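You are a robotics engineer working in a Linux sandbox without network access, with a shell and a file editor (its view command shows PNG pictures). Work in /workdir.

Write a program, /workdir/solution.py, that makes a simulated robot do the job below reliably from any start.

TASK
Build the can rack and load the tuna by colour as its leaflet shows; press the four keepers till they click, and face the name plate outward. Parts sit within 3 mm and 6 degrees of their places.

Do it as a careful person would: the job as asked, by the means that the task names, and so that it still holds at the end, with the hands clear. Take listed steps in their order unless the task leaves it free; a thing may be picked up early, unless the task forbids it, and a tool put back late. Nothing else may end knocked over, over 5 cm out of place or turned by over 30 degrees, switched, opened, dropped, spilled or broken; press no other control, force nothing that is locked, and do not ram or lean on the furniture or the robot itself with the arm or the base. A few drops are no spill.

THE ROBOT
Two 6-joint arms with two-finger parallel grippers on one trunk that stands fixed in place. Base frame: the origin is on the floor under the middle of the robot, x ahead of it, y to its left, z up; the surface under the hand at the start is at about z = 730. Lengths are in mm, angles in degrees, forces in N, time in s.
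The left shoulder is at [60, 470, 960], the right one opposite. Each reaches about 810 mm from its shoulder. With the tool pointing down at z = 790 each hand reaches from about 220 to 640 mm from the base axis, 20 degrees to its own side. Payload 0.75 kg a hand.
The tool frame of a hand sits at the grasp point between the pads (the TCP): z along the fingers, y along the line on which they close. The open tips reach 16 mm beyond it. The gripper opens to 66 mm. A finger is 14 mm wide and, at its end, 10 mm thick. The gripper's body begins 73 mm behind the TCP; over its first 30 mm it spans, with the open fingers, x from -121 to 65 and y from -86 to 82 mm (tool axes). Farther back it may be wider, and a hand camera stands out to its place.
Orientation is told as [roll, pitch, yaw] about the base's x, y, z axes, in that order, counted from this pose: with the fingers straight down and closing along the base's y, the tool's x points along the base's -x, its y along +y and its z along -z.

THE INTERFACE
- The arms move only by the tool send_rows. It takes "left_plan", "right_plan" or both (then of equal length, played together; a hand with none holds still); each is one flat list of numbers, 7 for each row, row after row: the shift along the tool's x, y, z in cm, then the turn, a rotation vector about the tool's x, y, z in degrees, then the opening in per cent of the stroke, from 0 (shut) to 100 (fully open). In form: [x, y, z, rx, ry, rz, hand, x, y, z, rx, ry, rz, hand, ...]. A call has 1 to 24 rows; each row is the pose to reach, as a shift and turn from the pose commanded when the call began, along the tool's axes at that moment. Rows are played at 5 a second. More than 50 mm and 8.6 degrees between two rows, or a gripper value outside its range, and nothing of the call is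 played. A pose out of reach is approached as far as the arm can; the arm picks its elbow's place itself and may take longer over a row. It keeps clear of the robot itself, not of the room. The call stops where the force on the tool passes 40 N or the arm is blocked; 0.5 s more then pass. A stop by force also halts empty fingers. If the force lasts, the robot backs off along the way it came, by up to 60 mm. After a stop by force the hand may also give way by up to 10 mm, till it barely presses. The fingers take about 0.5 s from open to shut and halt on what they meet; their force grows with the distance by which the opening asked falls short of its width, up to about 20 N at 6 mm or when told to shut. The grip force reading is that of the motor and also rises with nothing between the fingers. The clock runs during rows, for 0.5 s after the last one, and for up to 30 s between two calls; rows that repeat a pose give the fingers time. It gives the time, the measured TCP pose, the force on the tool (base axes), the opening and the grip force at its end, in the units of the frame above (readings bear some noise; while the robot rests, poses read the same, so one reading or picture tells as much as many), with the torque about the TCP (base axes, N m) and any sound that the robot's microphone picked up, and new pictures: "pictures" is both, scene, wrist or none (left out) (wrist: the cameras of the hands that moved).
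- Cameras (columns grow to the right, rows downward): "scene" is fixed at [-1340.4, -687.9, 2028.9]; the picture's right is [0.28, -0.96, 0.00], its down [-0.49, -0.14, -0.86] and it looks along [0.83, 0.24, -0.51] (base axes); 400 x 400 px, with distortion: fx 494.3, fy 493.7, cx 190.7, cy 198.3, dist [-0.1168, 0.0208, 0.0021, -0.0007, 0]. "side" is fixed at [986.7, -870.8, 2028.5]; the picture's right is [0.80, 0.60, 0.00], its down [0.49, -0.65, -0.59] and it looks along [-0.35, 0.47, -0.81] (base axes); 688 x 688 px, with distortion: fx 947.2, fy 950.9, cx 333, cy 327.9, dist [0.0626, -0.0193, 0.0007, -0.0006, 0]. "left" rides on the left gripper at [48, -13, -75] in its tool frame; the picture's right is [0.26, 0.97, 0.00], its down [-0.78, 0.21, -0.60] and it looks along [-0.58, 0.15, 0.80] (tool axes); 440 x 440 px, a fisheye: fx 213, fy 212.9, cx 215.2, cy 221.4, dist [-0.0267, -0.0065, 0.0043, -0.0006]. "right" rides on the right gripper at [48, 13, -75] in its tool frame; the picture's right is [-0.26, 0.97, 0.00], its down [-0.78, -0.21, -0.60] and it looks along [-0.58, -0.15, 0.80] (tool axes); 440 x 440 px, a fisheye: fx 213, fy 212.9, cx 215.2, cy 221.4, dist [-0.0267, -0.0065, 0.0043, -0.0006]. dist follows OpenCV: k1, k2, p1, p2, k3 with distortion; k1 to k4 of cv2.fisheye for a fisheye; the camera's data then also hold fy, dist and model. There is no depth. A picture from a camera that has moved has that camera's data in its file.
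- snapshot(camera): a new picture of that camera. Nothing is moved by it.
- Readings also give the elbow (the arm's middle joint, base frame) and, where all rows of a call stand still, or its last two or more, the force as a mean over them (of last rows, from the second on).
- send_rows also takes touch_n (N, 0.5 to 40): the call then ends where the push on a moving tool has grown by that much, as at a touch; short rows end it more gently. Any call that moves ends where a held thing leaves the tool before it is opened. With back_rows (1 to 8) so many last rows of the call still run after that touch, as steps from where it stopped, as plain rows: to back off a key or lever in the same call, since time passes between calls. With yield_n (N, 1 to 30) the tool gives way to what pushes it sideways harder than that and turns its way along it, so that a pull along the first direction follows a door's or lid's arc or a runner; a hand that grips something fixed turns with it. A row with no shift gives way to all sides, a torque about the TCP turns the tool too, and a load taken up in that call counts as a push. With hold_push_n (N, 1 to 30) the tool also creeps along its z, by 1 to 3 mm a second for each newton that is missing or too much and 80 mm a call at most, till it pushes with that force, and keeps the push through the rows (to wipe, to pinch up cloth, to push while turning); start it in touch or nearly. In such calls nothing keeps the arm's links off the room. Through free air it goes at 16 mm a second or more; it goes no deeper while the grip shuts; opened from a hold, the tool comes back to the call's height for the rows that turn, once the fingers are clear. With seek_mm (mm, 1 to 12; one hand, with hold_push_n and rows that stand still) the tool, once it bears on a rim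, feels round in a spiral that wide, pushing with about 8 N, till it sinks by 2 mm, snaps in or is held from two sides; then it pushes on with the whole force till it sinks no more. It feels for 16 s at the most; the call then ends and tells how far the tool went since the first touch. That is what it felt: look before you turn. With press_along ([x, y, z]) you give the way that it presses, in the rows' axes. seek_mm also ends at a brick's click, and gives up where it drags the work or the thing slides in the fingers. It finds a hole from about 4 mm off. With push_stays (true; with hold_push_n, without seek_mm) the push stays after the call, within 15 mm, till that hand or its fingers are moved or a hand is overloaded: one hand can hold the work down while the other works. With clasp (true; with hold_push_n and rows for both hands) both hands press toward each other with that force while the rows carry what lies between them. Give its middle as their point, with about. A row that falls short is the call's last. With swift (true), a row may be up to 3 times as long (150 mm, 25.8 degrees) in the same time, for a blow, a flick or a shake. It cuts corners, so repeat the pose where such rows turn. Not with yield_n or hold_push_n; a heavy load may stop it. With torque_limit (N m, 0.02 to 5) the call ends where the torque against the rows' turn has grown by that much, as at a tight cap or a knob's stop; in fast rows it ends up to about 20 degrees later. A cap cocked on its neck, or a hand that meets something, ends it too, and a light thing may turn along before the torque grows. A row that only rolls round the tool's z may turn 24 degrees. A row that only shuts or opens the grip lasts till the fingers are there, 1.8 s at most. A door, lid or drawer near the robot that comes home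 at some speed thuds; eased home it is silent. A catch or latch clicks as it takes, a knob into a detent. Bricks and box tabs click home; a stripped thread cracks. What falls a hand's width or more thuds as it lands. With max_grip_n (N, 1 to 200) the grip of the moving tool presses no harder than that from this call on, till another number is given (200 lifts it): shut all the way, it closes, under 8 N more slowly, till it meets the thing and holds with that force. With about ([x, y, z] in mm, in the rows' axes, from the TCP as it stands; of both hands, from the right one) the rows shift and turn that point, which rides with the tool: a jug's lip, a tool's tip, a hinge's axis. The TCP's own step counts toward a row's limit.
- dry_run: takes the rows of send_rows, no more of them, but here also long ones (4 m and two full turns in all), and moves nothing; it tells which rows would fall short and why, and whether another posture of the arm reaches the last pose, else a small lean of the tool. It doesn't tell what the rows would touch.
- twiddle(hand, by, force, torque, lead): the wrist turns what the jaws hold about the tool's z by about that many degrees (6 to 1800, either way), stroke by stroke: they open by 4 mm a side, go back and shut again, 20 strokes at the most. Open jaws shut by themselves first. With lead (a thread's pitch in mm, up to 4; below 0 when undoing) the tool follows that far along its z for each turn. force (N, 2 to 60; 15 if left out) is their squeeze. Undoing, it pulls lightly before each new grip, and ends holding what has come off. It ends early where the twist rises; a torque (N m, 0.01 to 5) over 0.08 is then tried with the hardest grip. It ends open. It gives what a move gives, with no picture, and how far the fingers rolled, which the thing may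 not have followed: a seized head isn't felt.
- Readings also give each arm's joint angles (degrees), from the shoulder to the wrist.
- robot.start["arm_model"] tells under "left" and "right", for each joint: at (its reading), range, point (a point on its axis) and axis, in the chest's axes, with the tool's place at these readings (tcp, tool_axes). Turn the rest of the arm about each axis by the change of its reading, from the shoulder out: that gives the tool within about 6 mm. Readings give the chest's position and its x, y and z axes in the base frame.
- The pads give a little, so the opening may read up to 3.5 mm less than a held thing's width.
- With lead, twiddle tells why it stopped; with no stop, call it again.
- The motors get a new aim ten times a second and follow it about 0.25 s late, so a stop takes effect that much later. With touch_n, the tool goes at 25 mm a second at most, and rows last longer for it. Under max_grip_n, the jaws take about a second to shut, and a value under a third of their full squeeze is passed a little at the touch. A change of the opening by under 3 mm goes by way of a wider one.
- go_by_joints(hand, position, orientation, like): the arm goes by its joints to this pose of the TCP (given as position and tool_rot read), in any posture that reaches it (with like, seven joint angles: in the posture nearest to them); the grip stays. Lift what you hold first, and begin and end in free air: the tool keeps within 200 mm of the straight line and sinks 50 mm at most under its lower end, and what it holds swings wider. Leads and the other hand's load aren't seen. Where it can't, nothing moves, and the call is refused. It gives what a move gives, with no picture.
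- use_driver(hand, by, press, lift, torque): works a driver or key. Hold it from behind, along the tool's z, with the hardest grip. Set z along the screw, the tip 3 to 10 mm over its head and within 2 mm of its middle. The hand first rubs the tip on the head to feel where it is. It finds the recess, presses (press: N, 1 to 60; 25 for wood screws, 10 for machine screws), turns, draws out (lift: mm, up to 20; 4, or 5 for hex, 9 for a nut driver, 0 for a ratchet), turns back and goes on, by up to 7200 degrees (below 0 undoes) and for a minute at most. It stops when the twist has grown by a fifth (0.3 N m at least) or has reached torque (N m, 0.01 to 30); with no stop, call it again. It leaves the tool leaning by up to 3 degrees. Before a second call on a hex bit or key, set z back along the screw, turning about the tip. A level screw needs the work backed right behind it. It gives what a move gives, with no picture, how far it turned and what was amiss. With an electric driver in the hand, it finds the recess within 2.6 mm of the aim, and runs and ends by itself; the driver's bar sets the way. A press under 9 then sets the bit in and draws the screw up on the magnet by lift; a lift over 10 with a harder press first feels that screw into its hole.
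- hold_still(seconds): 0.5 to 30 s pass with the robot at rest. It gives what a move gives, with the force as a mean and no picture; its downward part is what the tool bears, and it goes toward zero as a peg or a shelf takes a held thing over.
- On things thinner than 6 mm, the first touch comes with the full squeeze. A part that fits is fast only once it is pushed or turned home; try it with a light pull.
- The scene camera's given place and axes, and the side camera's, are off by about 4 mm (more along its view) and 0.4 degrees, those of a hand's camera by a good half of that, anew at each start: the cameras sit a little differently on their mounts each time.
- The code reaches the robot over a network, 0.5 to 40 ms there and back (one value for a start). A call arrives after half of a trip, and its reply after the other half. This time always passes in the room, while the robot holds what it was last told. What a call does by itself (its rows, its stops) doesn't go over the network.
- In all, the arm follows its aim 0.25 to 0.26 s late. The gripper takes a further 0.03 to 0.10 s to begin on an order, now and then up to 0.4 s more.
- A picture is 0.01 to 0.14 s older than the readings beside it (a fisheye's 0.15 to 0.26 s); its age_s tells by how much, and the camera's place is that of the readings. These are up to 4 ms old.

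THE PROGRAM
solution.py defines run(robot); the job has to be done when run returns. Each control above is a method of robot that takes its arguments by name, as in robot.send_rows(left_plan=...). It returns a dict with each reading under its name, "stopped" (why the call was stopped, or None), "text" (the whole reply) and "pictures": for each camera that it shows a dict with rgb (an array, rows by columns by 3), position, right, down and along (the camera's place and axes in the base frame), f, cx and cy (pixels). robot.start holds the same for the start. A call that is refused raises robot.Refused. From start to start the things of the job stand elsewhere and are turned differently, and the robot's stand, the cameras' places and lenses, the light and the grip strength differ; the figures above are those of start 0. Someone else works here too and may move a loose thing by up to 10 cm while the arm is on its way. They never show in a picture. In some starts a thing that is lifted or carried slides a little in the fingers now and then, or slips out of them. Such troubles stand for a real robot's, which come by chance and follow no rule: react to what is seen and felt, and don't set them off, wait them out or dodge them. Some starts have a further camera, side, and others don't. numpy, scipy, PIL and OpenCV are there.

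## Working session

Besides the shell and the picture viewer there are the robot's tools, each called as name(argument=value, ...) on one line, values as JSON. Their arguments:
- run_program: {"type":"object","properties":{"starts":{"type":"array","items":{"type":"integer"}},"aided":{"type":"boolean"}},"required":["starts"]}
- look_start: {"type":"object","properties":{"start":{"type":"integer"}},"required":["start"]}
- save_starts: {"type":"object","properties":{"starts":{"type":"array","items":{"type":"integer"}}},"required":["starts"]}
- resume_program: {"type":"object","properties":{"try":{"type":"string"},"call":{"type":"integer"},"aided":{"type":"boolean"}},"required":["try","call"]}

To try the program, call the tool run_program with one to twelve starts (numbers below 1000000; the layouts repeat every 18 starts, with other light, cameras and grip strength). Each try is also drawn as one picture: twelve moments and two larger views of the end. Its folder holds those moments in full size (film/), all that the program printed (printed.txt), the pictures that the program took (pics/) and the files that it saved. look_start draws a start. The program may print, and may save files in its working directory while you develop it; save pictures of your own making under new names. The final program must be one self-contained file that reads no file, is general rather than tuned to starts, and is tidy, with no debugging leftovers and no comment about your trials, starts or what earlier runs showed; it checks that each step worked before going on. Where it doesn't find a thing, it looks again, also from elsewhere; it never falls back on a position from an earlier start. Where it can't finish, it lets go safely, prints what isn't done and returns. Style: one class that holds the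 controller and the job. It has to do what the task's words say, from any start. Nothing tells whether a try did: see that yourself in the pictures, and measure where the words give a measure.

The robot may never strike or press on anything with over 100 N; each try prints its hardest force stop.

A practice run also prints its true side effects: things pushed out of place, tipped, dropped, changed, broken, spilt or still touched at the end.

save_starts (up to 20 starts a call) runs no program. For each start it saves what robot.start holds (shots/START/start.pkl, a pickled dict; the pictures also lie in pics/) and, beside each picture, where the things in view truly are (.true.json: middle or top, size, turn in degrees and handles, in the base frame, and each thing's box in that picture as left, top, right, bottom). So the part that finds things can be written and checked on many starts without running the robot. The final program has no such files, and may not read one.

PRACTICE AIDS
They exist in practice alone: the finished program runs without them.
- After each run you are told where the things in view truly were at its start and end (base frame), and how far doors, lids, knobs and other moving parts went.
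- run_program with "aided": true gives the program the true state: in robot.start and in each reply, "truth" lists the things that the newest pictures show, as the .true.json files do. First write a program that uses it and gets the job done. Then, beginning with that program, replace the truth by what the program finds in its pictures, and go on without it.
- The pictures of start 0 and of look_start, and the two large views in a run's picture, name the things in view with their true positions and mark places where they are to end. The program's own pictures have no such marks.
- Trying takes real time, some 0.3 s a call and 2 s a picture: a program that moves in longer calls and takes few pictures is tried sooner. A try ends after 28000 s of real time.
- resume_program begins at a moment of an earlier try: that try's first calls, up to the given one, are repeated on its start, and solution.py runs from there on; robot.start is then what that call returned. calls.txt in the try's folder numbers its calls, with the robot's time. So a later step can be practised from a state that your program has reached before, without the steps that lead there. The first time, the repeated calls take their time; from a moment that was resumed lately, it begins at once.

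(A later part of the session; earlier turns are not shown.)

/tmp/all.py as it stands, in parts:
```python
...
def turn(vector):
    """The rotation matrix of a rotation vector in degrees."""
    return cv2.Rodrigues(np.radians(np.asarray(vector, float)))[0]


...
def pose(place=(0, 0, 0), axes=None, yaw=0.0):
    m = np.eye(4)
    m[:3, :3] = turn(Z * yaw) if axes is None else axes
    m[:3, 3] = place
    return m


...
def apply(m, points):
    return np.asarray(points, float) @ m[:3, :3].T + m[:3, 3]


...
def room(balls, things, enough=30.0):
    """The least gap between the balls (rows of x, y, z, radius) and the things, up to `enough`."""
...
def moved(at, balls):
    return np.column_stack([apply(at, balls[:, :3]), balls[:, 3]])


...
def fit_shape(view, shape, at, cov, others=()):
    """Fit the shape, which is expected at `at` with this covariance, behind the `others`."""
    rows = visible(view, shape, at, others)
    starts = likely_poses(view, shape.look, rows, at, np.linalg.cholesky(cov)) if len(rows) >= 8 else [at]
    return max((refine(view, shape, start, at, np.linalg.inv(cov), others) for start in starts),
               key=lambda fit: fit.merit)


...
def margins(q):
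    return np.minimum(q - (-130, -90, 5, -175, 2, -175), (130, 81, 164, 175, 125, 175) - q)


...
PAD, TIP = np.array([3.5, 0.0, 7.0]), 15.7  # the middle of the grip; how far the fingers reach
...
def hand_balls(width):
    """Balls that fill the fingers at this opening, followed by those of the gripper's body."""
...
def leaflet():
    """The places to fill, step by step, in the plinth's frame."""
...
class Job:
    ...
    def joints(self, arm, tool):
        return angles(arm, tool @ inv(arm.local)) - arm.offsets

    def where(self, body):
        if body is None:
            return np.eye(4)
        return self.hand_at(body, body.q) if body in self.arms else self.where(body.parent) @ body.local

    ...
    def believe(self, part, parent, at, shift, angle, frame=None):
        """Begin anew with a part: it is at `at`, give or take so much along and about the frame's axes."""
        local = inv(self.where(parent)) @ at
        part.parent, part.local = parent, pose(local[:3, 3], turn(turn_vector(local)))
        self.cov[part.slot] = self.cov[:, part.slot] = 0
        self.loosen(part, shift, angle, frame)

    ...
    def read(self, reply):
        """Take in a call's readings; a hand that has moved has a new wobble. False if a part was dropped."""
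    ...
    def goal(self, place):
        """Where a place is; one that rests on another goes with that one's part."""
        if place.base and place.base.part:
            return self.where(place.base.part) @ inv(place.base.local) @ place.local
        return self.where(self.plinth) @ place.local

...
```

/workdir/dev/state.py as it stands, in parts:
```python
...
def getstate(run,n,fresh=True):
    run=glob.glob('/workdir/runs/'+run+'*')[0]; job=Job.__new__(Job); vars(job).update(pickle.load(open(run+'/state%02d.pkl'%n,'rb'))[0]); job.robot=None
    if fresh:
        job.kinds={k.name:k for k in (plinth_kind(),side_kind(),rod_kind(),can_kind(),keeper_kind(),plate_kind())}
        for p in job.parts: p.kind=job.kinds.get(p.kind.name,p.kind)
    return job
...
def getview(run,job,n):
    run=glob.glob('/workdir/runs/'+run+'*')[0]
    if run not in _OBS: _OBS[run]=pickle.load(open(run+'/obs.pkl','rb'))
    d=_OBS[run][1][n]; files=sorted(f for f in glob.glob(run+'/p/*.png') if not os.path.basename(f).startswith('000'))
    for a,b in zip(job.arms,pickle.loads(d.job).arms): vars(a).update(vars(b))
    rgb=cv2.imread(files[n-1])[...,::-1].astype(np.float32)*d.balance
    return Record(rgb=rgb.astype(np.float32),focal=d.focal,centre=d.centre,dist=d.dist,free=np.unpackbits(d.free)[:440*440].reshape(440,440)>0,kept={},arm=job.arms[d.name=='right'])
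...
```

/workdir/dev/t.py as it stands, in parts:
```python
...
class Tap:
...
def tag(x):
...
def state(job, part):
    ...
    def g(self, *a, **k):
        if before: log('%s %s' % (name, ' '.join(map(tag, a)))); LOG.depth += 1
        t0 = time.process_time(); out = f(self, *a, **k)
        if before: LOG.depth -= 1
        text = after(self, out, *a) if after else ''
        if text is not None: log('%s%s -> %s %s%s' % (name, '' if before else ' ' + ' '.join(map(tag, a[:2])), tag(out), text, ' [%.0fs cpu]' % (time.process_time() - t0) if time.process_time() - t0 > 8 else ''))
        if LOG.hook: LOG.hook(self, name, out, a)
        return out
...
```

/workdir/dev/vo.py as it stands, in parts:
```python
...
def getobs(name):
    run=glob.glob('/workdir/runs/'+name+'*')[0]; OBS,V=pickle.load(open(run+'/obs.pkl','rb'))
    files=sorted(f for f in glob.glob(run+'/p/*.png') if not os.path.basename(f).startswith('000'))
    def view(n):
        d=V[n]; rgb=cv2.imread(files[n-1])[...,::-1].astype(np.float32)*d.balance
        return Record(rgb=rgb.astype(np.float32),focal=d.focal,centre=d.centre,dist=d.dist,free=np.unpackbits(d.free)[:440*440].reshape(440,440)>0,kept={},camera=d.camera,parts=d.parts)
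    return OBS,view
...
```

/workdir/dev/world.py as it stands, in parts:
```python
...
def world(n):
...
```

```bash
cd /workdir; export OMP_NUM_THREADS=1; cat dev/vo.py; S=2 python dev/vo.py 015_start136 1:plinth 2:plinth 19:plinth | grep -i plinth | cut -c1-200
```

```text
# python dev/vo.py RUN pic[:tag] ... : draws the recorded fits (expected magenta, fitted red) into v/a.png
exec(open('/workdir/dev/tools.py').read())
def getobs(name):
    run=glob.glob('/workdir/runs/'+name+'*')[0]; OBS,V=pickle.load(open(run+'/obs.pkl','rb'))
    files=sorted(f for f in glob.glob(run+'/p/*.png') if not os.path.basename(f).startswith('000'))
    def view(n):
        d=V[n]; rgb=cv2.imread(files[n-1])[...,::-1].astype(np.float32)*d.balance
        return Record(rgb=rgb.astype(np.float32),focal=d.focal,centre=d.centre,dist=d.dist,free=np.unpackbits(d.free)[:440*440].reshape(440,440)>0,kept={},camera=d.camera,parts=d.parts)
    return OBS,view
if __name__=='__main__' and sys.argv[0].endswith('vo.py'):
    OBS,view=getobs(sys.argv[1]); ims=[]; sc=float(os.environ.get('S',1.5))
    for a in sys.argv[2:]:
        n,_,t=a.partition(':'); v=view(int(n)); v.rgb=v.rgb.clip(0,255); os_=[o for o in OBS if o.pic==int(n) and o.tag.startswith(t)]
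        for o in os_: print(n,o.tag,'share %.2f seen %.0f merit %.2f'%(o.fit.share,o.fit.seen,o.fit.merit),gap(o.fit.at,o.at).round(1),'sig',np.sqrt(np.diag(o.cov)).round(1))
        im=draw(v,[(os_[0].shape,os_[-1].fit.at),(os_[0].shape,os_[0].at)][:int(os.environ.get('K',2))] if os_ and t else [],sc,others=os_[0].others if os_ else (),mask=False)
        cv2.putText(im,a,(5,18),0,.6,(255,255,255),2); ims.append(im)
    w=int(os.environ.get('W',2)); w=min(w,len(ims)); ims+=[ims[0]*0]*(-len(ims)%w)
    cv2.imwrite('/workdir/v/a.png',np.vstack([np.hstack(ims[k:k+w]) for k in range(0,len(ims),w)]))
1 plinth4 share 0.85 seen 1060 merit 0.85 [-0.3  0.2 -0.3 -0.1  0.3  0.1] sig [21.2 16.7 15.6  2.   2.5  3.9]
2 plinth4 share 0.74 seen 671 merit 0.73 [ 2.9  6.7 -0.  -1.3 -0.   2.4] sig [14.8 17.9  8.3  2.   1.8  2. ]
19 plinth4 share 0.63 seen 382 merit 0.62 [-0.6  0.3  0.9 -0.1  0.1 -0. ] sig [0.9 1.  1.  0.3 0.3 0.3]
```

View /workdir/v/a.png

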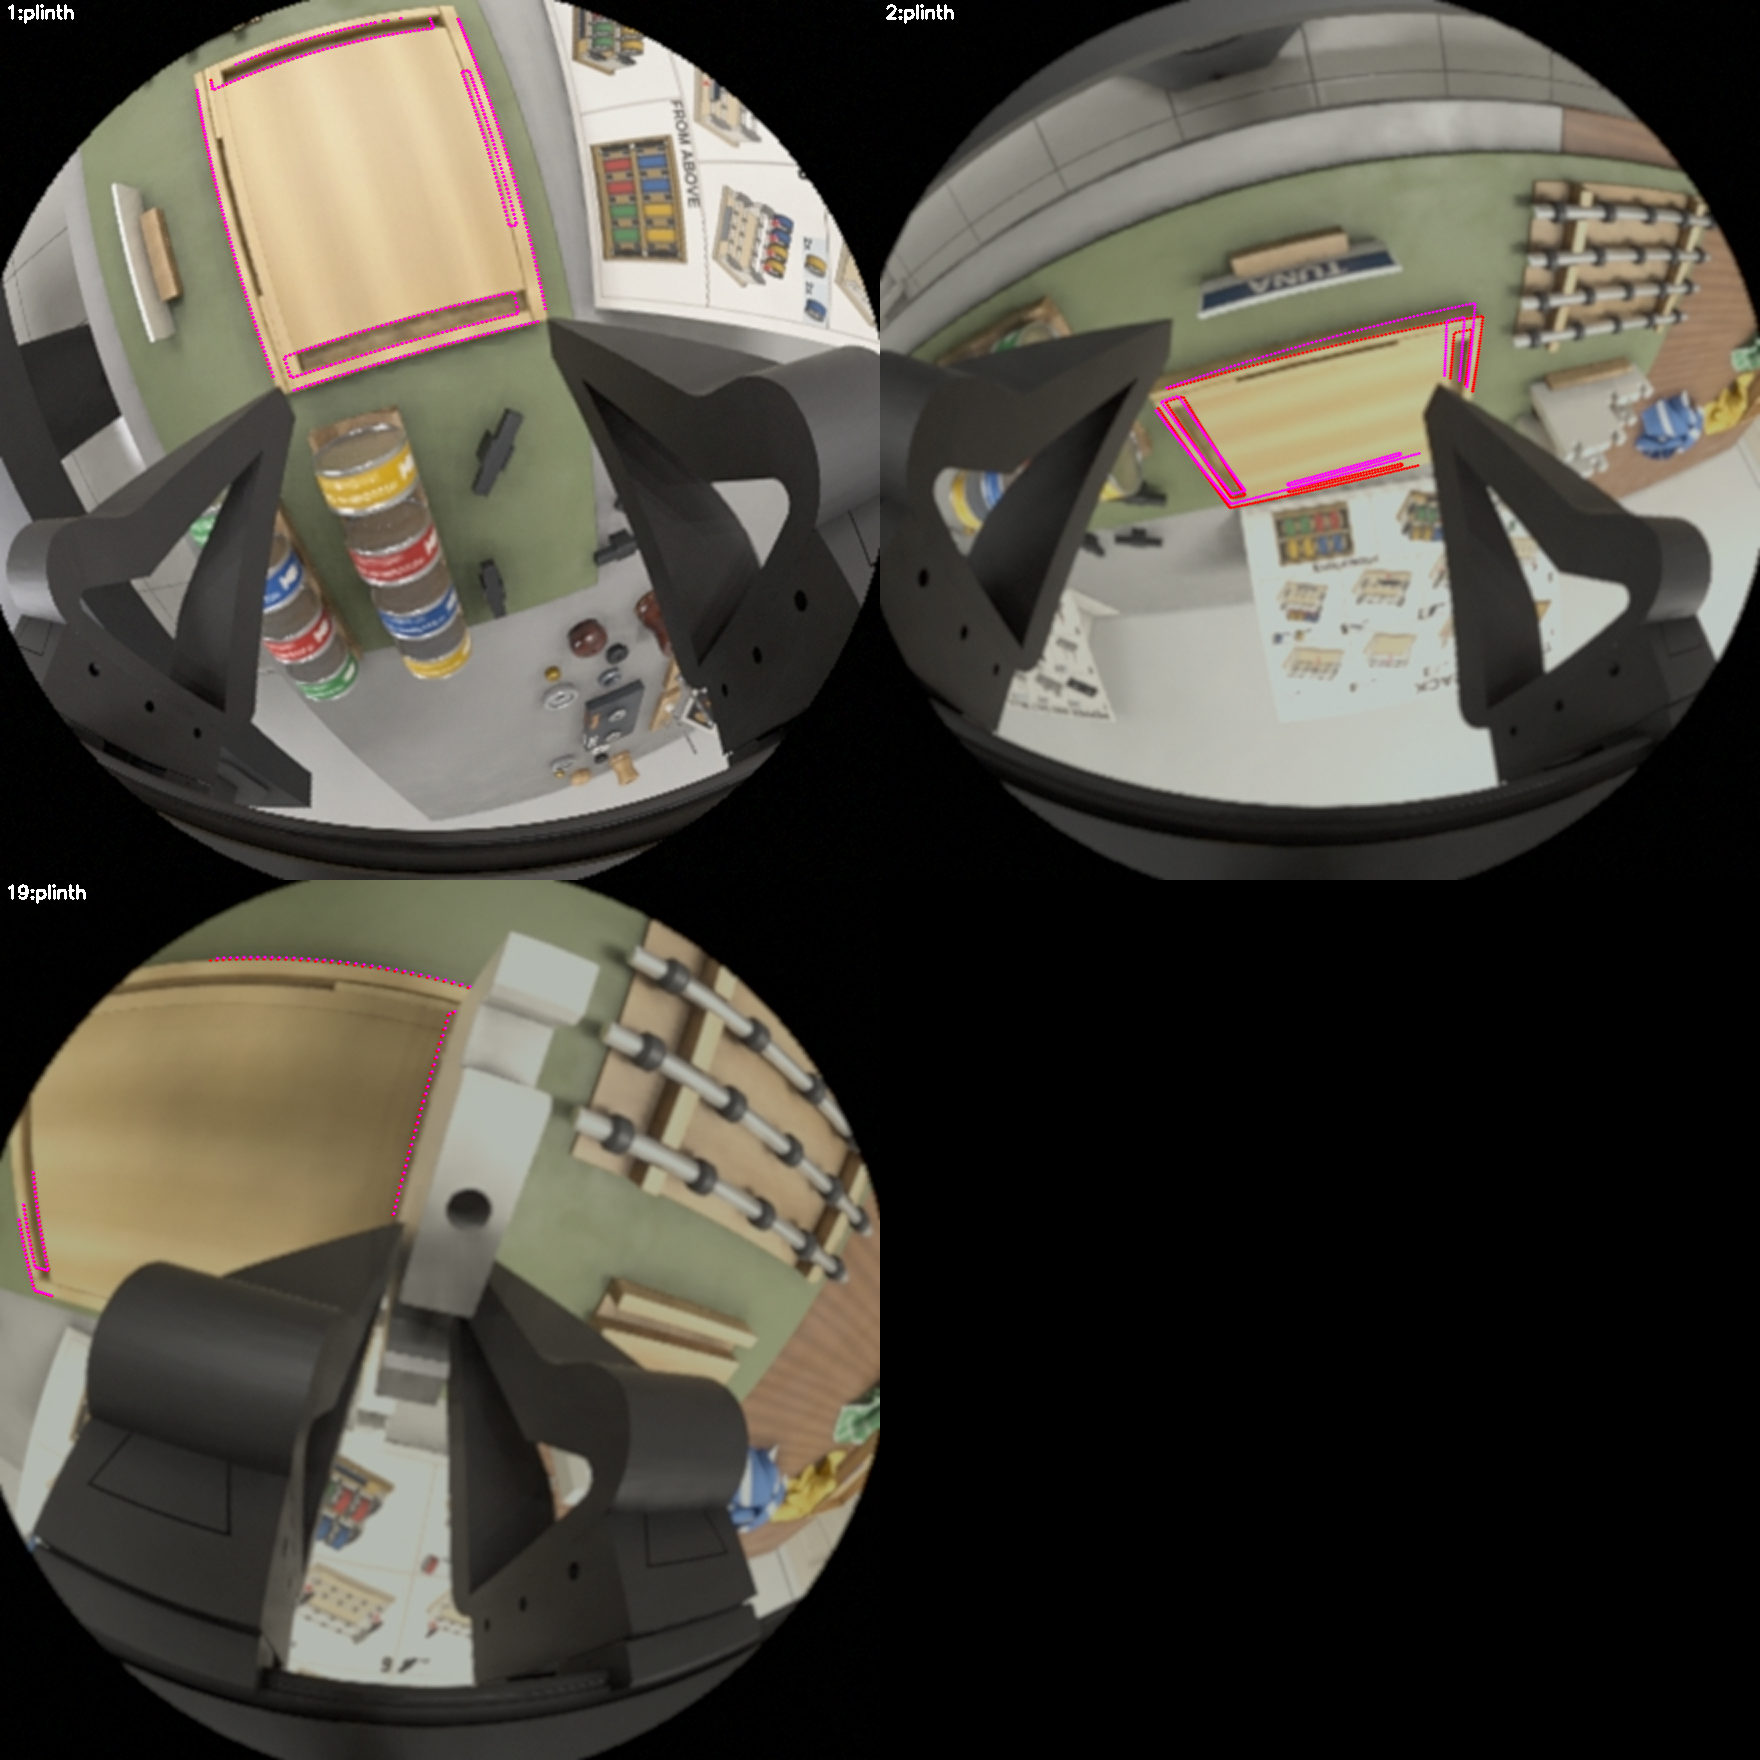

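```bash
cd /workdir; export OMP_NUM_THREADS=1; cat > dev/u2.py <<'E'
exec(open('/workdir/dev/vo.py').read().split("if __name__")[0])
for run in sorted(glob.glob('/workdir/runs/01[45]_*')):
    OBS,view=getobs(os.path.basename(run)); out=[]
    for n in (1,2):
        o=[o for o in OBS if o.pic==n and o.tag.startswith('plinth')]
        if not o: continue
        o=o[0]; v=view(n); root=np.diag([2,2,2,.5,.5,.5])
        f=[fit_shape(v,o.shape,o.fit.at@pose(yaw=y),root@root.T,o.others) for y in (0,180)]
        out.append(' '.join('%.2f/%.2f'%(g.merit,g.weakest) for g in f)+' %4.0f |'%f[0].seen)
    print(run[-3:],*out)
E
python dev/u2.py
```

```text
108 0.99/0.96 0.85/0.64  990 | 0.98/0.97 0.88/0.67  757 |
109 0.95/0.88 0.83/0.75 1207 | 0.99/0.97 0.86/0.63  743 |
110 0.98/0.94 0.87/0.68 1117 | 0.92/0.87 0.71/0.57  615 |
112 0.99/0.98 0.88/0.75 1034 | 0.99/0.98 0.86/0.63  741 |
114 0.97/0.94 0.86/0.77 1167 | 0.99/0.97 0.85/0.63  728 |
116 0.99/0.99 0.89/0.69 1158 | 0.96/0.92 0.70/0.54  552 |
120 0.99/0.98 0.90/0.85 1043 | 0.99/0.99 0.87/0.65  747 |
124 0.98/0.94 0.82/0.57 1057 | 0.97/0.95 0.84/0.62  732 |
126 0.98/0.91 0.87/0.74  998 | 0.98/0.96 0.86/0.62  752 |
127 0.99/0.99 0.89/0.78 1127 |
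129 0.98/0.97 0.89/0.76 1192 | 0.91/0.75 0.82/0.68  770 |
130 1.00/0.99 0.87/0.71 1040 | 0.98/0.97 0.85/0.62  727 |
131 0.99/0.97 0.89/0.78 1168 | 0.98/0.96 0.72/0.57  588 |
133 0.98/0.94 0.87/0.74 1129 | 0.88/0.84 0.65/0.54  556 |
135 0.99/0.98 0.91/0.78 1112 | 0.99/0.98 0.74/0.57  613 |
136 0.85/0.76 0.98/0.93 1060 | 0.74/0.57 0.96/0.91  671 |
137 0.95/0.87 0.85/0.74 1228 | 0.99/0.97 0.83/0.62  723 |
138 0.99/0.98 0.91/0.86 1040 | 0.99/0.98 0.86/0.64  742 |
140 0.86/0.76 0.99/0.96 1091 | 0.76/0.57 0.98/0.96  686 |
142 0.99/0.96 0.83/0.59 1050 | 0.99/0.98 0.84/0.62  721 |
```

```bash
cd /workdir; for n in 126 127 129 130 131 133 135 137 138 142; do python dev/lg.py 015_start$n; done
```

```text
tart126 ooooooo 19:0sid PHTs 57:1sid PTs 77:2rod PHTs 110:3rod PHTs 147:4rod PHTsss 194:5rod PTsmmmsm 218:6ke IPHTm*s 256:7ke IPT*s 283:8ke IPTs*s 310:9ke IPT*s 334:10pl PTs 354:11ca PTss 375:12ca PTs 397:13ca PTs 416:14ca PTsss 443:15ca PTsm 462:16ca PTms 485:17ca PTs 505:18ca PTs
tart127 oooooooooooooo 35:0sid PHTs 67:1sid PTs 86:2rod PTs 106:3rod PTs 125:4rod PTs 144:5rod PTmss 167:6ke IPHT*s 205:7ke IIPTmmm*sm 235:8ke IPHTs*s 279:9ke IIPcgIIPTm*s 318:10pl PTs 337:11ca PTs 355:12ca PHTs 389:13ca PTs 410:14ca PTs 429:15ca PTs 446:16ca PTms 466:17ca PTss 490:18ca PTs
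tart129 oooooooooooooo 33:0sid PTs 55:1sid PHTs 88:2rod PTs 110:3rod PTs 129:4rod PNDsPHHNDsPTmsmsssNDsNNINNINNINNINNIoooooooooooooooooooooooooooooooooooooooooooooooooooooooooooooooooooooooooo
tart130 ooooooo 19:0sid PHTsss 68:1sid PTs 88:2rod PLOSElIPHTs 132:3rod PTsssmsTmmssssHTs 219:4rod PTsmsmmsmsm 252:5rod PTmmss 277:6ke IPcgIIPHTsmsm*s 331:7ke PT*s 350:8ke IPHTs*s 392:9ke IIIPlgIPcgIPgIININIooooNIIPcgIoooooooooooooooINIooooooooooooooooooooooooooIoooooooooooIooooooooooNINIoooooooo
tart131 oooooooooooooo 34:0sid PHTs 69:1sid PTs 89:2rod PTs 109:3rod PTs 129:4rod PTs 150:5rod PTmms 171:6ke IPHT*s 204:7ke IPTsm*s 230:8ke IPHTssm*sm 274:9ke IPcgIPlgIPHHTms*s 340:10pl PTs 359:11ca PTs 381:12ca PTssXPTss 446:13ca PTs 470:14ca PTss 498:15ca PTs 518:16ca PTmsm 538:17ca PTmmsm 557:18ca PTs
tart133 oooooooooooooo 34:0sid PHTs 67:1sid PTs 85:2rod PTss 110:3rod PTs 131:4rod PTs 150:5rod PTs 169:6ke IPHT*s 203:7ke IPT*s 225:8ke IPHHHT*s 289:9ke IPT*s 316:10pl PTss 339:11ca PTs 356:12ca PTs 375:13ca PTms 395:14ca PTs 415:15ca PTs 435:16ca PTs 455:17ca PTs 476:18ca PTmms
tart135 ooooooo 19:0sid PHTllTlHHTs 90:1sid PTs 109:2rod PTs 131:3rod PTs 149:4rod PTsmssmsmHTs 209:5rod PTs 232:6ke IPHTss*s 278:7ke IPT*s 300:8ke IPT*s 323:9ke IPHHT*s 373:10pl PTsss 405:11ca PTs 423:12ca PTs 445:13ca PTs 466:14ca PTs 486:15ca PTs 503:16ca PTmsm 523:17ca PTs 543:18ca PTs
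tart137 oooooooooooooo 33:0sid PHTs 67:1sid PTs 86:2rod PTs 106:3rod PTs 125:4rod PTs 144:5rod PTs 164:6ke IPHcT*s 202:7ke IIPT*s 227:8ke PHTm*s 258:9ke IIIPTm*s 291:10pl PTs 311:11ca PTs 329:12ca PHTs 362:13ca PTs 388:14ca PTs 407:15ca PTs 424:16ca PTmsm 444:17ca PTs 467:18ca PTs
tart138 ooooooooooooooo 35:0sid PHcTs 72:1sid PTsc 92:2rod PHTssss 146:3rod PTs 170:4rod PTs 191:5rod PTs 210:6ke IIPHT*s 251:7ke PTtTtHHT*s 303:8ke IPHTm*sm 336:9ke IP!LOSElIPgIPcgIPHHTs*s 439:10pl PTss 464:11ca PTs 481:12ca PHTs 517:13ca PTs 538:14ca PTs 557:15ca PTms 574:16ca PTmsm 596:17ca PTms 616:18ca PTss
tart142 ooooooo 19:0sid PHTs 58:1sid PTs 77:2rod PHTs 113:3rod PTs 138:4rod PTs 159:5rod PTs 181:6ke IIIPHT*s 223:7ke IPT*s 246:8ke PcgIIPHT*s 296:9ke PT*s 319:10pl PTs 339:11ca PTs 358:12ca PHTms 394:13ca PTs 417:14ca PTmss 445:15ca PTs 464:16ca PTsss 494:17ca PTs 516:18ca PTs
```

```bash
cd /workdir; python dev/lg.py 015_start129 118 260 | cut -c1-150 | head -120
```

```text
119/48 check L rod28 0.72 errP (1.4 1.0 0.3) tilt 1
119/48 plan -> [L(0 27 -0) c0 p, L(0 27 -0) c0.2 p22.0]
119/48 put rod28 #3rod L(0 27 -0) c0.2 p22.0
121/49 check L rod28 0.69 @(3.2 -1.7 32.7)(-0.1 0 -0.1) errP (0.9 1.1 -0.3) tilt 19
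123/50 check L rod28 0.68 @(0.1 -0.9 14.8)(-0.1 0 0.0) errP (1.0 1.4 -0.2) tilt 19
124/50 seat L [2] -> True left (1.1 0.7 0.8)F(-2 0 3) push 0
125/51 check L rod28 0.68 @(-1.3 -0.7 0.8)(-0.3 0 0.4) errP (1.4 1.3 -0.2) tilt 19
129/52 check L rod28 0.79 @(-1.1 -0.5 -0.6)(-0.6 0 0.3) errP (1.2 1.0 -0.5) tilt 22
129/52 judge L rod28 OK
129/52 fill #4rod
129/52 plan -> [L(0 27 3) c6.6 p22.0, L(0 27 3) c9.0 p6.0] [24s cpu]
129/52 pick L(0 27 3) c6.6 p22.0
132/53 check L rod21 0.73 errP (1.9 1.3 1.1) tilt 0
134/54 check L rod21 0.74 errP (2.2 1.2 1.2) tilt 0
136/55 check L rod21 0.75 errP (2.3 1.3 1.0) tilt 0
137/55 grab rod21 L(0 27 3) c6.6 p22.0 -> True width 8.7
139/56 check L rod21 0.72 errP (1.6 1.7 1.2) tilt 0
139/56 plan
139/56 set_down rod21
142/56 seat L [2] -> True left (2.2 -1.4 1.3)F(-1 0 2) push 1
145/56 plan -> [L(0 27 3) c9.0 p22.0, L(0 27 3) c9.1 p6.0] [9s cpu]
145/56 pick L(0 27 3) c9.0 p22.0
147/57 check L rod21 0.77 errP (2.2 0.8 2.4) tilt 0
149/58 check L rod21 0.76 errP (2.2 1.1 2.1) tilt 0
151/59 check L rod21 0.72 errP (2.3 1.4 1.8) tilt 0
155/59 grab rod21 L(0 27 3) c9.0 p22.0 -> True width 8.8
157/60 check L rod21 0.74 errP (1.7 1.6 1.4) tilt 1
157/60 plan -> [L(0 28 3) c0 p, R(0 25 0) c3.2 p16, L(0 27 3) c6.3 p16, L(0 27 3) c9.1 p6.0]
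157/60 hand_over rod21 R(0 25 0) c3.2 p16
159/61 check L rod21 0.73 errP (2.4 1.9 0.9) tilt 90
161/62 check R rod21 0.70 errP (1.6 3.3 0.9) tilt 90
163/63 check R rod21 0.68 errP (1.7 3.2 0.9) tilt 90
164/63 grab rod21 R(0 25 0) c3.2 p16 -> True width 9.0
169/64 check R rod21 0.82 errP (2.1 3.1 0.2) tilt 90
169/64 plan -> [R(-0 24 -1) c0 p, L(0 27 3) c6.1 p16, L(0 27 3) c9.2 p6.0]
169/64 hand_over rod21 L(0 27 3) c6.1 p16
171/65 check R rod21 0.83 errP (0.7 2.8 0.9) tilt 90
174/66 check L rod21 0.62 errP (2.6 0.8 1.1) tilt 90
176/67 check L rod21 0.60 errP (2.3 0.8 1.0) tilt 90
178/68 check L rod21 0.66 errP (2.3 0.9 1.1) tilt 90
179/68 grab rod21 L(0 27 3) c6.1 p16 -> True width 9.0
183/69 check L rod21 0.79 errP (1.3 1.1 1.4) tilt 90
183/69 plan
183/69 set_down rod21
187/69 seat L [2] -> True left (0.2 -0.7 0.9)F(-3 1 2) push 1
190/69 plan -> [L(0 27 3) c11.8 p22.0, L(0 27 3) c9.1 p6.0] [11s cpu]
190/69 pick L(0 27 3) c11.8 p22.0
192/70 check L rod21 0.79 errP (1.2 1.9 1.7) tilt 0
194/71 check L rod21 0.73 errP (1.1 2.0 1.6) tilt 0
196/72 check L rod21 0.77 errP (1.4 1.9 1.4) tilt 0
197/72 grab rod21 L(0 27 3) c11.8 p22.0 -> True width 8.8
199/73 check L rod21 0.76 errP (1.3 1.1 1.2) tilt 1
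199/73 plan -> [L(0 29 5) c0 p, L(0 29 5) c3.9 p6.0]
199/73 put rod21 #4rod L(0 29 5) c3.9 p6.0
201/74 check L rod21 0.79 @(2.7 0.4 32.4)(0 0 0.1) errP (0.3 -0.7 -0.6) tilt 21
203/75 check L rod21 0.77 @(1.4 0.3 15.3)(0 0 -0.1) errP (0.6 -0.5 -0.7) tilt 21 MISSside23
203/75 seat L [2] -> False left (-1.3 -0.4 15.3)F(-8 5 1) push 0
204/76 check L rod21 0.77 @(1.3 0.3 15.4)(0 0 -0.1) errP (-0.3 -0.5 -0.6) tilt 21 MISSside23
206/77 check L rod21 0.78 @(0.3 -0.6 14.6)(-0.2 0 0.2) errP (0.6 -0.5 -0.4) tilt 21
206/77 seat L [2] -> False left (-0.4 0.6 14.7)F(-11 7 2) push 0
207/78 check L rod21 0.79 @(0.3 -0.8 14.6)(-0.2 0 0.2) errP (0.6 -0.3 -0.4) tilt 21
209/79 check L rod21 0.78 @(-1.3 -0.8 17.5)(0.4 0 0.0) errP (0.2 -0.2 -0.5) tilt 21
209/79 seat L [2] -> False left (1.3 0.2 17.3)F(7 -6 -3) push 0
210/80 check L rod21 0.77 @(-1.3 -0.8 17.7)(0.4 0 0.0) errP (0.2 -0.2 -0.3) tilt 21
212/81 check L rod21 0.80 @(-1.2 -1.4 13.9)(-0.2 0 0.2) errP (1.0 -0.6 -0.1) tilt 21
214/82 check L rod21 0.78 @(0.3 -1.0 13.2)(0 0 0.1) errP (0.6 -0.2 0.2) tilt 21
216/83 check L rod21 0.77 @(-2.1 1.2 18.5)(0.4 0 0.3) errP (0.1 -0.1 -0.5) tilt 20
216/83 seat L [2] -> False left (2.4 -0.3 18.4)F(10 -6 -3) push 0
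217/84 check L rod21 0.76 @(-2.2 1.3 18.7)(0.4 0 0.4) errP (0.3 -0.2 -0.3) tilt 20
218/84 plan
218/84 set_down rod21
221/84 seat L [2] -> True left (1.5 -0.8 0.1)F(-3 1 3) push 1
224/84 plan [19s cpu]
224/84 plan [27s cpu]
224/84 inspect rod24
226/85 forget rod24
226/85 disc rod -> [rod29] (320 300 759)0.62
226/85 plan [15s cpu]
226/85 plan [23s cpu]
226/85 inspect rod29
228/86 forget rod29
230/87 forget rod29
230/87 disc rod -> [rod30] (322 301 751)0.66
230/87 plan [17s cpu]
230/87 plan [35s cpu]
230/87 inspect rod21
232/88 forget rod21
232/88 disc rod -> [rod31] (440 293 759)0.63
232/88 plan [9s cpu]
232/88 plan [32s cpu]
232/88 inspect rod30
234/89 forget rod30
236/90 forget rod30
236/90 disc rod -> [rod32] (320 299 759)0.68
236/90 plan [9s cpu]
236/90 plan [9s cpu]
236/90 inspect rod31
238/91 forget rod31
238/91 disc rod -> [rod33] (439 293 759)0.61
238/91 look_over (-110, 0) 35 0 [rod] lying
240/92 look_over (-60, -280) 10 0 [rod] lying
242/93 forget ke25
242/93 look_over (-120, -430) 15 0 [rod] lying
244/94 look_over (100, -420) 15 0 [rod] lying
246/95 look_over (100, -210) 15 0 [rod] lying
248/96 look_over (100, 270) 15 0 [rod] lying
250/97 look_over (-80, 280) 10 0 [rod] lying
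252/98 look_over (-110, 0) 35 0 [rod] tumbled
254/99 look_over (-60, -280) 10 0 [rod] tumbled
256/100 look_over (-120, -430) 15 0 [rod] tumbled
258/101 look_over (100, -420) 15 0 [rod] tumbled
260/102 look_over (100, -210) 15 0 [rod] tumbled
```

```bash
cd /workdir; export OMP_NUM_THREADS=1; cat > dev/u3.py <<'E'
exec(open('/workdir/dev/world.py').read())
job=world(3); P=leaflet(); K=job.kinds['rod']
for pl in P[:4]:
    p=[p for p in job.parts if p.kind.name==pl.name and p.parent is None][0]; job.believe(p,job.plinth,job.where(job.plinth)@pl.local,1,1)
things=job.things(); at=job.goal(P[4]); rows=[]
for arm in job.arms:
  for y in (-85,-75,-65,-35,-25,-15,15,25,35,65,75,85):
    for lean in range(-60,61,5):
      for short in (0,4,6):
        for flip in (1,-1):
          along=turn(X*lean)@-Z; axes=np.array([np.cross(flip*X,along),flip*X,along]).T; g=pose(y*Y-axes@(PAD+short*Z),axes)
          if room(moved(g,hand_balls(13)),[(K.shape,np.eye(4))])<0: continue
          tools=np.array([at@pose(axes=turn(Y*r))@g for r in range(-45,46,3)]); qs=job.joints(arm,tools)
          for r,t,q in zip(range(-45,46,3),tools,qs):
            if margins(q).min()>3:
                w=np.linalg.norm(apply(t,(0,0,-arm.lengths[2]))-arm.shoulder)
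                rows.append((room(moved(t,hand_balls(14)),things,10),arm.lengths[:2].sum()-w,q[2],arm.side,y,lean,short,flip,r))
rows=np.array(rows)
for short in (0,4,6):
  for c in (-2,-1,0,1,2,3,4):
    s=rows[(rows[:,0]>c)&(rows[:,6]==short)]
    if len(s): print(short,c,s[s[:,1].argmax()])
E
time python dev/u3.py
```

```text
real	0m24.229s
user	0m23.828s
sys	0m0.236s
```

```bash
cd /workdir; export OMP_NUM_THREADS=1; sed -i 's/p=\[p for p in job.parts if p.kind.name==pl.name and p.parent is None\]\[0\]; job.believe/p=[p for p in job.parts if p.kind.name==pl.name and p.parent is None][0]; job.leave_stand(p); job.believe/' dev/u3.py; time python dev/u3.py
```

```text
0 -2 [ -1.71  35.86  39.62   1.   -15.    40.     0.     1.   -15.  ]
0 -1 [  0.18  31.39  37.05   1.   -25.    35.     0.     1.   -15.  ]
0 0 [  0.18  31.39  37.05   1.   -25.    35.     0.     1.   -15.  ]
0 1 [  1.91  19.56  29.2    1.   -35.    35.     0.    -1.   -21.  ]
0 2 [  2.45  14.8   25.38   1.   -35.    30.     0.    -1.   -18.  ]
4 -2 [ -1.75  41.02  42.41   1.   -85.    35.     4.    -1.   -24.  ]
4 -1 [ -0.76  35.69  39.53   1.   -75.    35.     4.    -1.   -24.  ]
4 0 [  0.41  32.2   37.53   1.   -25.    35.     4.     1.   -15.  ]
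4 1 [  1.99  27.02  34.35   1.   -35.    35.     4.    -1.   -18.  ]
4 2 [  2.25  25.36  33.27   1.   -25.    35.     4.     1.   -18.  ]
4 3 [  3.78  20.05  29.56   1.   -35.    35.     4.    -1.   -21.  ]
6 -2 [ -1.38  47.16  45.51   1.   -75.    40.     6.    -1.   -24.  ]
6 -1 [ -0.84  45.67  44.78   1.   -35.    35.     6.     1.   -12.  ]
6 0 [  0.41  35.1   39.2    1.   -65.    40.     6.    -1.   -27.  ]
6 1 [  1.25  30.45  36.49   1.   -35.    45.     6.    -1.   -27.  ]
6 2 [  2.1   29.19  35.72   1.   -25.    45.     6.     1.   -27.  ]
6 3 [  3.17  20.29  29.74   1.   -35.    35.     6.    -1.   -21.  ]
6 4 [  4.11  18.83  28.64   1.   -25.    35.     6.     1.   -21.  ]
real	0m24.480s
user	0m24.160s
sys	0m0.247s
```

```bash
cd /workdir; export OMP_NUM_THREADS=1; cat > /tmp/q.py <<'E'
exec(open('/workdir/dev/state.py').read())
job=getstate('015_start129',4)
for n in (74,75,77,79,82,83):
    getview('015_start129',job,n); a=job.arms[0]; print(n,a.q,a.offsets,job.where(a)[:3,3],job.where(a)[:3,2])
print(job.goal(job.places[4])[:3,3],[job.where(p.part)[:3,3] for p in job.places[:4]])
E
python /tmp/q.py
```

```text
74 [ -33.17   76.93   22.78  -35.93   78.55 -123.46] [ 1.18 -0.37  0.23 -4.21 -2.76 -1.31] [517.23  37.27 826.94] [-0.23 -0.59 -0.77]
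75 [ -33.05   79.6    20.72  -36.11   78.4  -122.81] [ 1.15 -0.27  0.08 -4.14 -2.7  -1.35] [518.06  37.12 808.16] [-0.23 -0.59 -0.77]
77 [ -32.97   79.9    20.2   -35.92   78.62 -123.15] [ 1.15 -0.25  0.06 -4.14 -2.7  -1.34] [518.96  38.06 807.32] [-0.23 -0.59 -0.77]
79 [ -32.79   79.53   20.64  -36.32   78.3  -122.3 ] [ 1.15 -0.24  0.05 -4.13 -2.7  -1.34] [520.42  38.58 809.78] [-0.23 -0.6  -0.77]
82 [ -32.87   80.23   20.06  -36.27   78.67 -122.82] [ 1.14 -0.25  0.05 -4.13 -2.7  -1.34] [518.94  38.36 805.81] [-0.24 -0.59 -0.77]
83 [ -32.98   79.6    20.32  -36.15   77.93 -122.67] [ 1.14 -0.24  0.05 -4.13 -2.7  -1.34] [521.34  36.36 810.88] [-0.22 -0.6  -0.77]
[518.25   2.33 784.59] [array([494.57, 113.83, 750.43]), array([ 514.67, -110.75,  748.77]), array([441.44,  -3.82, 829.78]), array([489.42,   0.46, 829.05])]
```

```bash
cd /workdir; grep -n "disc.* keeper" runs/015_start130/log.txt | head -8 | cut -c1-170; python dev/lg.py 015_start130 392 470 | cut -c1-150 | head -90
```

```text
8:  9 p3     30s  discover view keeper -> [keeper16] (693 -467 743)0.73
9:  9 p3     30s  discover view keeper -> [keeper14, keeper16] (714 -380 755)0.52 (693 -467 743)0.73 [12s cpu]
12: 11 p4     52s  discover view keeper -> [keeper18, keeper19] (546 -507 741)0.66 (442 -469 753)0.55
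14: 13 p5     62s  discover view keeper -> [keeper20, keeper21] (733 -380 739)0.78 (616 -282 754)0.72
207:279 p109  619s   discover view keeper -> [keeper29] (548 -501 739)0.84
216:288 p113  657s   discover view keeper -> [keeper30] (548 -501 739)0.79
220:290 p114  684s   discover view keeper -> [keeper31] (615 -274 751)0.84
272:352 p139  848s   discover view keeper -> [keeper32] (686 -453 750)0.85
392/153 check L ke32 0.69 @(0.2 -0.9 0.8)(-0.7 -0.2 -1.0)
392/153 judge L ke32 OK
392/153 fill #9ke
392/153 plan -> [R(26 -3 6) c13.2 p6.0, L(28 -1 6) c3.5 p16, R(0 0 3) c3.6 p16, R(0 0 3) c1.0 p22.0] [11s cpu]
392/153 inspect ke20
394/154 forget ke20
394/154 disc ke -> [ke33] (734 -371 736)0.82
394/154 plan -> [R(0 0 -6) c17.6 p6.0, L(27 -2 6) c3.7 p16, R(0 0 3) c3.9 p16, R(0 0 3) c0.8 p22.0] [13s cpu]
394/154 inspect ke19
396/155 forget ke19
398/156 forget ke19
398/156 disc ke -> [ke34] (412 -461 742)0.56
398/156 forget ke19
398/156 plan -> [R(26 0 8) c7.7 p6.0, L(28 0 1) c3.2 p16, R(0 0 3) c3.6 p16, R(0 0 3) c0.8 p22.0] [13s cpu]
398/156 inspect ke34
400/157 forget ke34
402/158 forget ke34
402/158 disc ke -> [ke35] (441 -462 753)0.47
402/158 forget ke34
402/158 plan -> [R(25 3 6) c17.2 p6.0, L(27 3 6) c3.1 p16, R(0 0 3) c3.9 p16, R(0 0 3) c1.0 p22.0] [16s cpu]
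402/158 pick R(25 3 6) c17.2 p6.0
404/159 check R ke33 0.75
408/160 check R ke33 0.74
412/161 check R ke33 0.71
412/161 glide R (746 -352 750) -> False
413/161 grab ke33 R(25 3 6) c17.2 p6.0 -> False width 16.6
413/161 inspect ke33
415/162 forget ke33
415/162 disc ke -> [ke36] (737 -371 737)0.81
415/162 plan -> [R(26 -3 6) c21.2 p6.0, L(28 -1 6) c3.3 p16, R(0 0 3) c3.6 p16, R(0 0 3) c0.9 p22.0] [16s cpu]
415/162 pick R(26 -3 6) c21.2 p6.0
417/163 check R ke36 0.64
421/164 check R ke36 0.73
425/165 check R ke36 -> False share 0.73
426/165 grab ke36 R(26 -3 6) c21.2 p6.0 -> False width 16.7
426/165 inspect ke36
428/166 forget ke36
428/166 disc ke -> [ke37] (748 -368 737)0.83
428/166 plan -> [R(27 -2 6) c21.4 p6.0, L(28 -1 6) c3.3 p16, R(0 0 3) c3.7 p16, R(0 0 3) c0.9 p22.0] [13s cpu]
428/166 pick R(27 -2 6) c21.4 p6.0
430/167 check R ke37 0.69
433/168 check R ke37 0.81
436/169 check R ke37 0.71
440/169 grab ke37 R(27 -2 6) c21.4 p6.0 -> False width 16.9
440/169 inspect ke37
442/170 forget ke37
442/170 disc ke -> [ke38] (765 -348 736)0.82
442/170 plan -> [R(28 0 2) c22.0 p6.0, L(28 -1 6) c3.4 p16, R(0 0 3) c3.6 p16, R(0 0 3) c0.9 p22.0] [14s cpu]
442/170 inspect ke35
444/171 forget ke35
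446/172 forget ke35
446/172 forget ke35
446/172 plan
446/172 inspect ke38
448/173 forget ke38
448/173 disc ke -> [ke39] (764 -348 736)0.80
448/173 plan
448/173 inspect ke39
450/174 forget ke39
450/174 disc ke -> [ke40] (764 -349 736)0.83
450/174 look_over (-110, 0) 35 0 [ke] lying
453/175 look_over (-60, -280) 10 0 [ke] lying
455/176 look_over (-120, -430) 15 0 [ke] lying
457/177 look_over (100, -420) 15 0 [ke] lying
459/178 forget ke42
459/178 disc ke -> [ke41] (517 -462 741)0.55
459/178 plan [15s cpu]
459/178 inspect ke41
461/179 forget ke41
463/180 forget ke41
463/180 disc ke -> [ke43] (447 -462 753)0.56
463/180 forget ke41
463/180 plan -> [R(25 0 0) c9.3 p22.0, L(28 0 6) c3.9 p16, R(0 0 3) c3.6 p16, R(0 0 3) c1.0 p22.0] [9s cpu]
463/180 inspect ke43
465/181 forget ke43
467/182 forget ke43
467/182 disc ke -> [ke44] (445 -462 753)0.64
467/182 plan -> [R(26 0 0) c13.9 p6.0, L(28 1 6) c3.8 p16, R(0 0 3) c3.6 p16, R(0 0 3) c0.8 p22.0] [16s cpu]
467/182 pick R(26 0 0) c13.9 p6.0
469/183 check R ke44 0.46
```

```bash
cd /workdir; export OMP_NUM_THREADS=1; S=1.3 W=3 K=1 python dev/vo.py 015_start130 154:keeper33 159:keeper33 161:keeper33 165:keeper36 169:keeper37 170:keeper38 | cut -c1-150; cat > /tmp/q.py <<'E'
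exec(open('/workdir/dev/state.py').read())
job=getstate('015_start130',9)
for n in (159,160,161,163,164,165,167,168,169):
    getview('015_start130',job,n); a=job.arms[1]; print(n,a.q,job.where(a)[:3,3],job.where(a)[:3,2],job.where(a)[:3,1])
E
python /tmp/q.py
```

```text
154 keeper33 share 0.82 seen 254 merit 0.82 [-1.3 -1.6  2.2 -1.1  0.4  0.7] sig [7.4 7.3 6.1 5.7 5.6 5. ]
159 keeper33 share 0.75 seen 199 merit 0.74 [ 1.7 -0.4  0.4  0.9 -0.3  0. ] sig [1.  1.3 1.3 1.9 1.7 1.2]
161 keeper33 share 0.27 seen 232 merit 0.26 [-0.3  0.6 -0.  -0.  -0.   0.1] sig [0.7 0.8 0.9 0.8 0.9 0.7]
161 keeper33 share 0.64 seen 222 merit 0.61 [ 2.8 -1.8  0.7 -3.8 -2.8  5.7] sig [2.7 2.9 2.5 2.2 2.1 2.3]
161 keeper33 share 0.71 seen 217 merit 0.71 [ 3.1 -2.   1.5 -5.5 -4.1  5.7] sig [6.1 6.7 5.5 6.8 6.3 7.2]
165 keeper36 share 0.26 seen 256 merit 0.26 [ 0.6 -0.2 -0.2  0.8  0.2  0.2] sig [0.9 0.8 1.5 1.8 1.8 0.9]
165 keeper36 share 0.44 seen 170 merit 0.43 [ 0.3  3.5  6.   0.   1.1 -0.8] sig [3.1 1.9 3.2 2.5 2.9 2.1]
165 keeper36 share 0.45 seen 194 merit 0.45 [ 0.8  4.3  1.4 -3.   3.5 -0.4] sig [7.  4.1 6.9 6.3 8.  6.3]
169 keeper37 share 0.17 seen 120 merit 0.16 [ 0.8  1.2 -0.7  0.4 -0.7 -0.1] sig [0.8 0.8 1.6 1.4 1.3 1. ]
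169 keeper37 share 0.50 seen 94 merit 0.49 [ 1.3  1.5  2.6  1.3  0.1 -0.9] sig [3.1 1.7 3.4 2.3 2.7 2.1]
169 keeper37 share 0.71 seen 82 merit 0.70 [-1.2  1.5  7.5  2.8 -5.3  1.9] sig [7.  3.6 7.1 6.2 8.1 6.1]
170 keeper38 share 0.82 seen 266 merit 0.82 [-1.2 -1.7  2.4 -0.1 -1.   0. ] sig [7.4 7.3 6.1 5.7 5.6 5. ]
159 [ 13.89  67.02  49.54 -24.41  33.73 131.45] [ 710.11 -343.78  783.86] [ 0.59 -0.09 -0.8 ] [ 0.79 -0.1   0.6 ]
160 [ 12.6   73.01  41.75 -21.03  34.2  127.8 ] [ 727.97 -349.08  762.2 ] [ 0.6  -0.07 -0.8 ] [ 0.79 -0.11  0.6 ]
161 [ 12.3   77.12  35.47 -19.32  35.63 125.21] [ 739.8  -348.49  752.2 ] [ 0.6  -0.07 -0.8 ] [ 0.79 -0.1   0.6 ]
163 [  2.43  64.79  51.77  15.26  34.13 -34.69] [ 707.63 -404.7   785.95] [ 0.51  0.15 -0.84] [-0.46  0.88 -0.12]
164 [  2.5   70.54  44.14  15.33  35.76 -34.55] [ 723.66 -401.66  766.86] [ 0.52  0.16 -0.84] [-0.46  0.88 -0.12]
165 [  2.45  75.44  36.06  16.25  37.91 -35.28] [ 740.64 -397.98  759.61] [ 0.53  0.17 -0.83] [-0.47  0.88 -0.12]
167 [  -5.63   68.28   54.82   65.75   34.8  -105.34] [ 715.48 -422.46  775.28] [ 0.6   0.44 -0.66] [-0.72  0.66 -0.21]
168 [  -4.1    72.63   47.86   62.33   35.23 -100.05] [ 730.65 -407.92  765.11] [ 0.6   0.45 -0.66] [-0.72  0.66 -0.21]
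169 [ -2.93  78.23  39.44  58.9   35.73 -95.05] [ 746.13 -396.86  749.62] [ 0.6   0.45 -0.66] [-0.72  0.66 -0.21]
```

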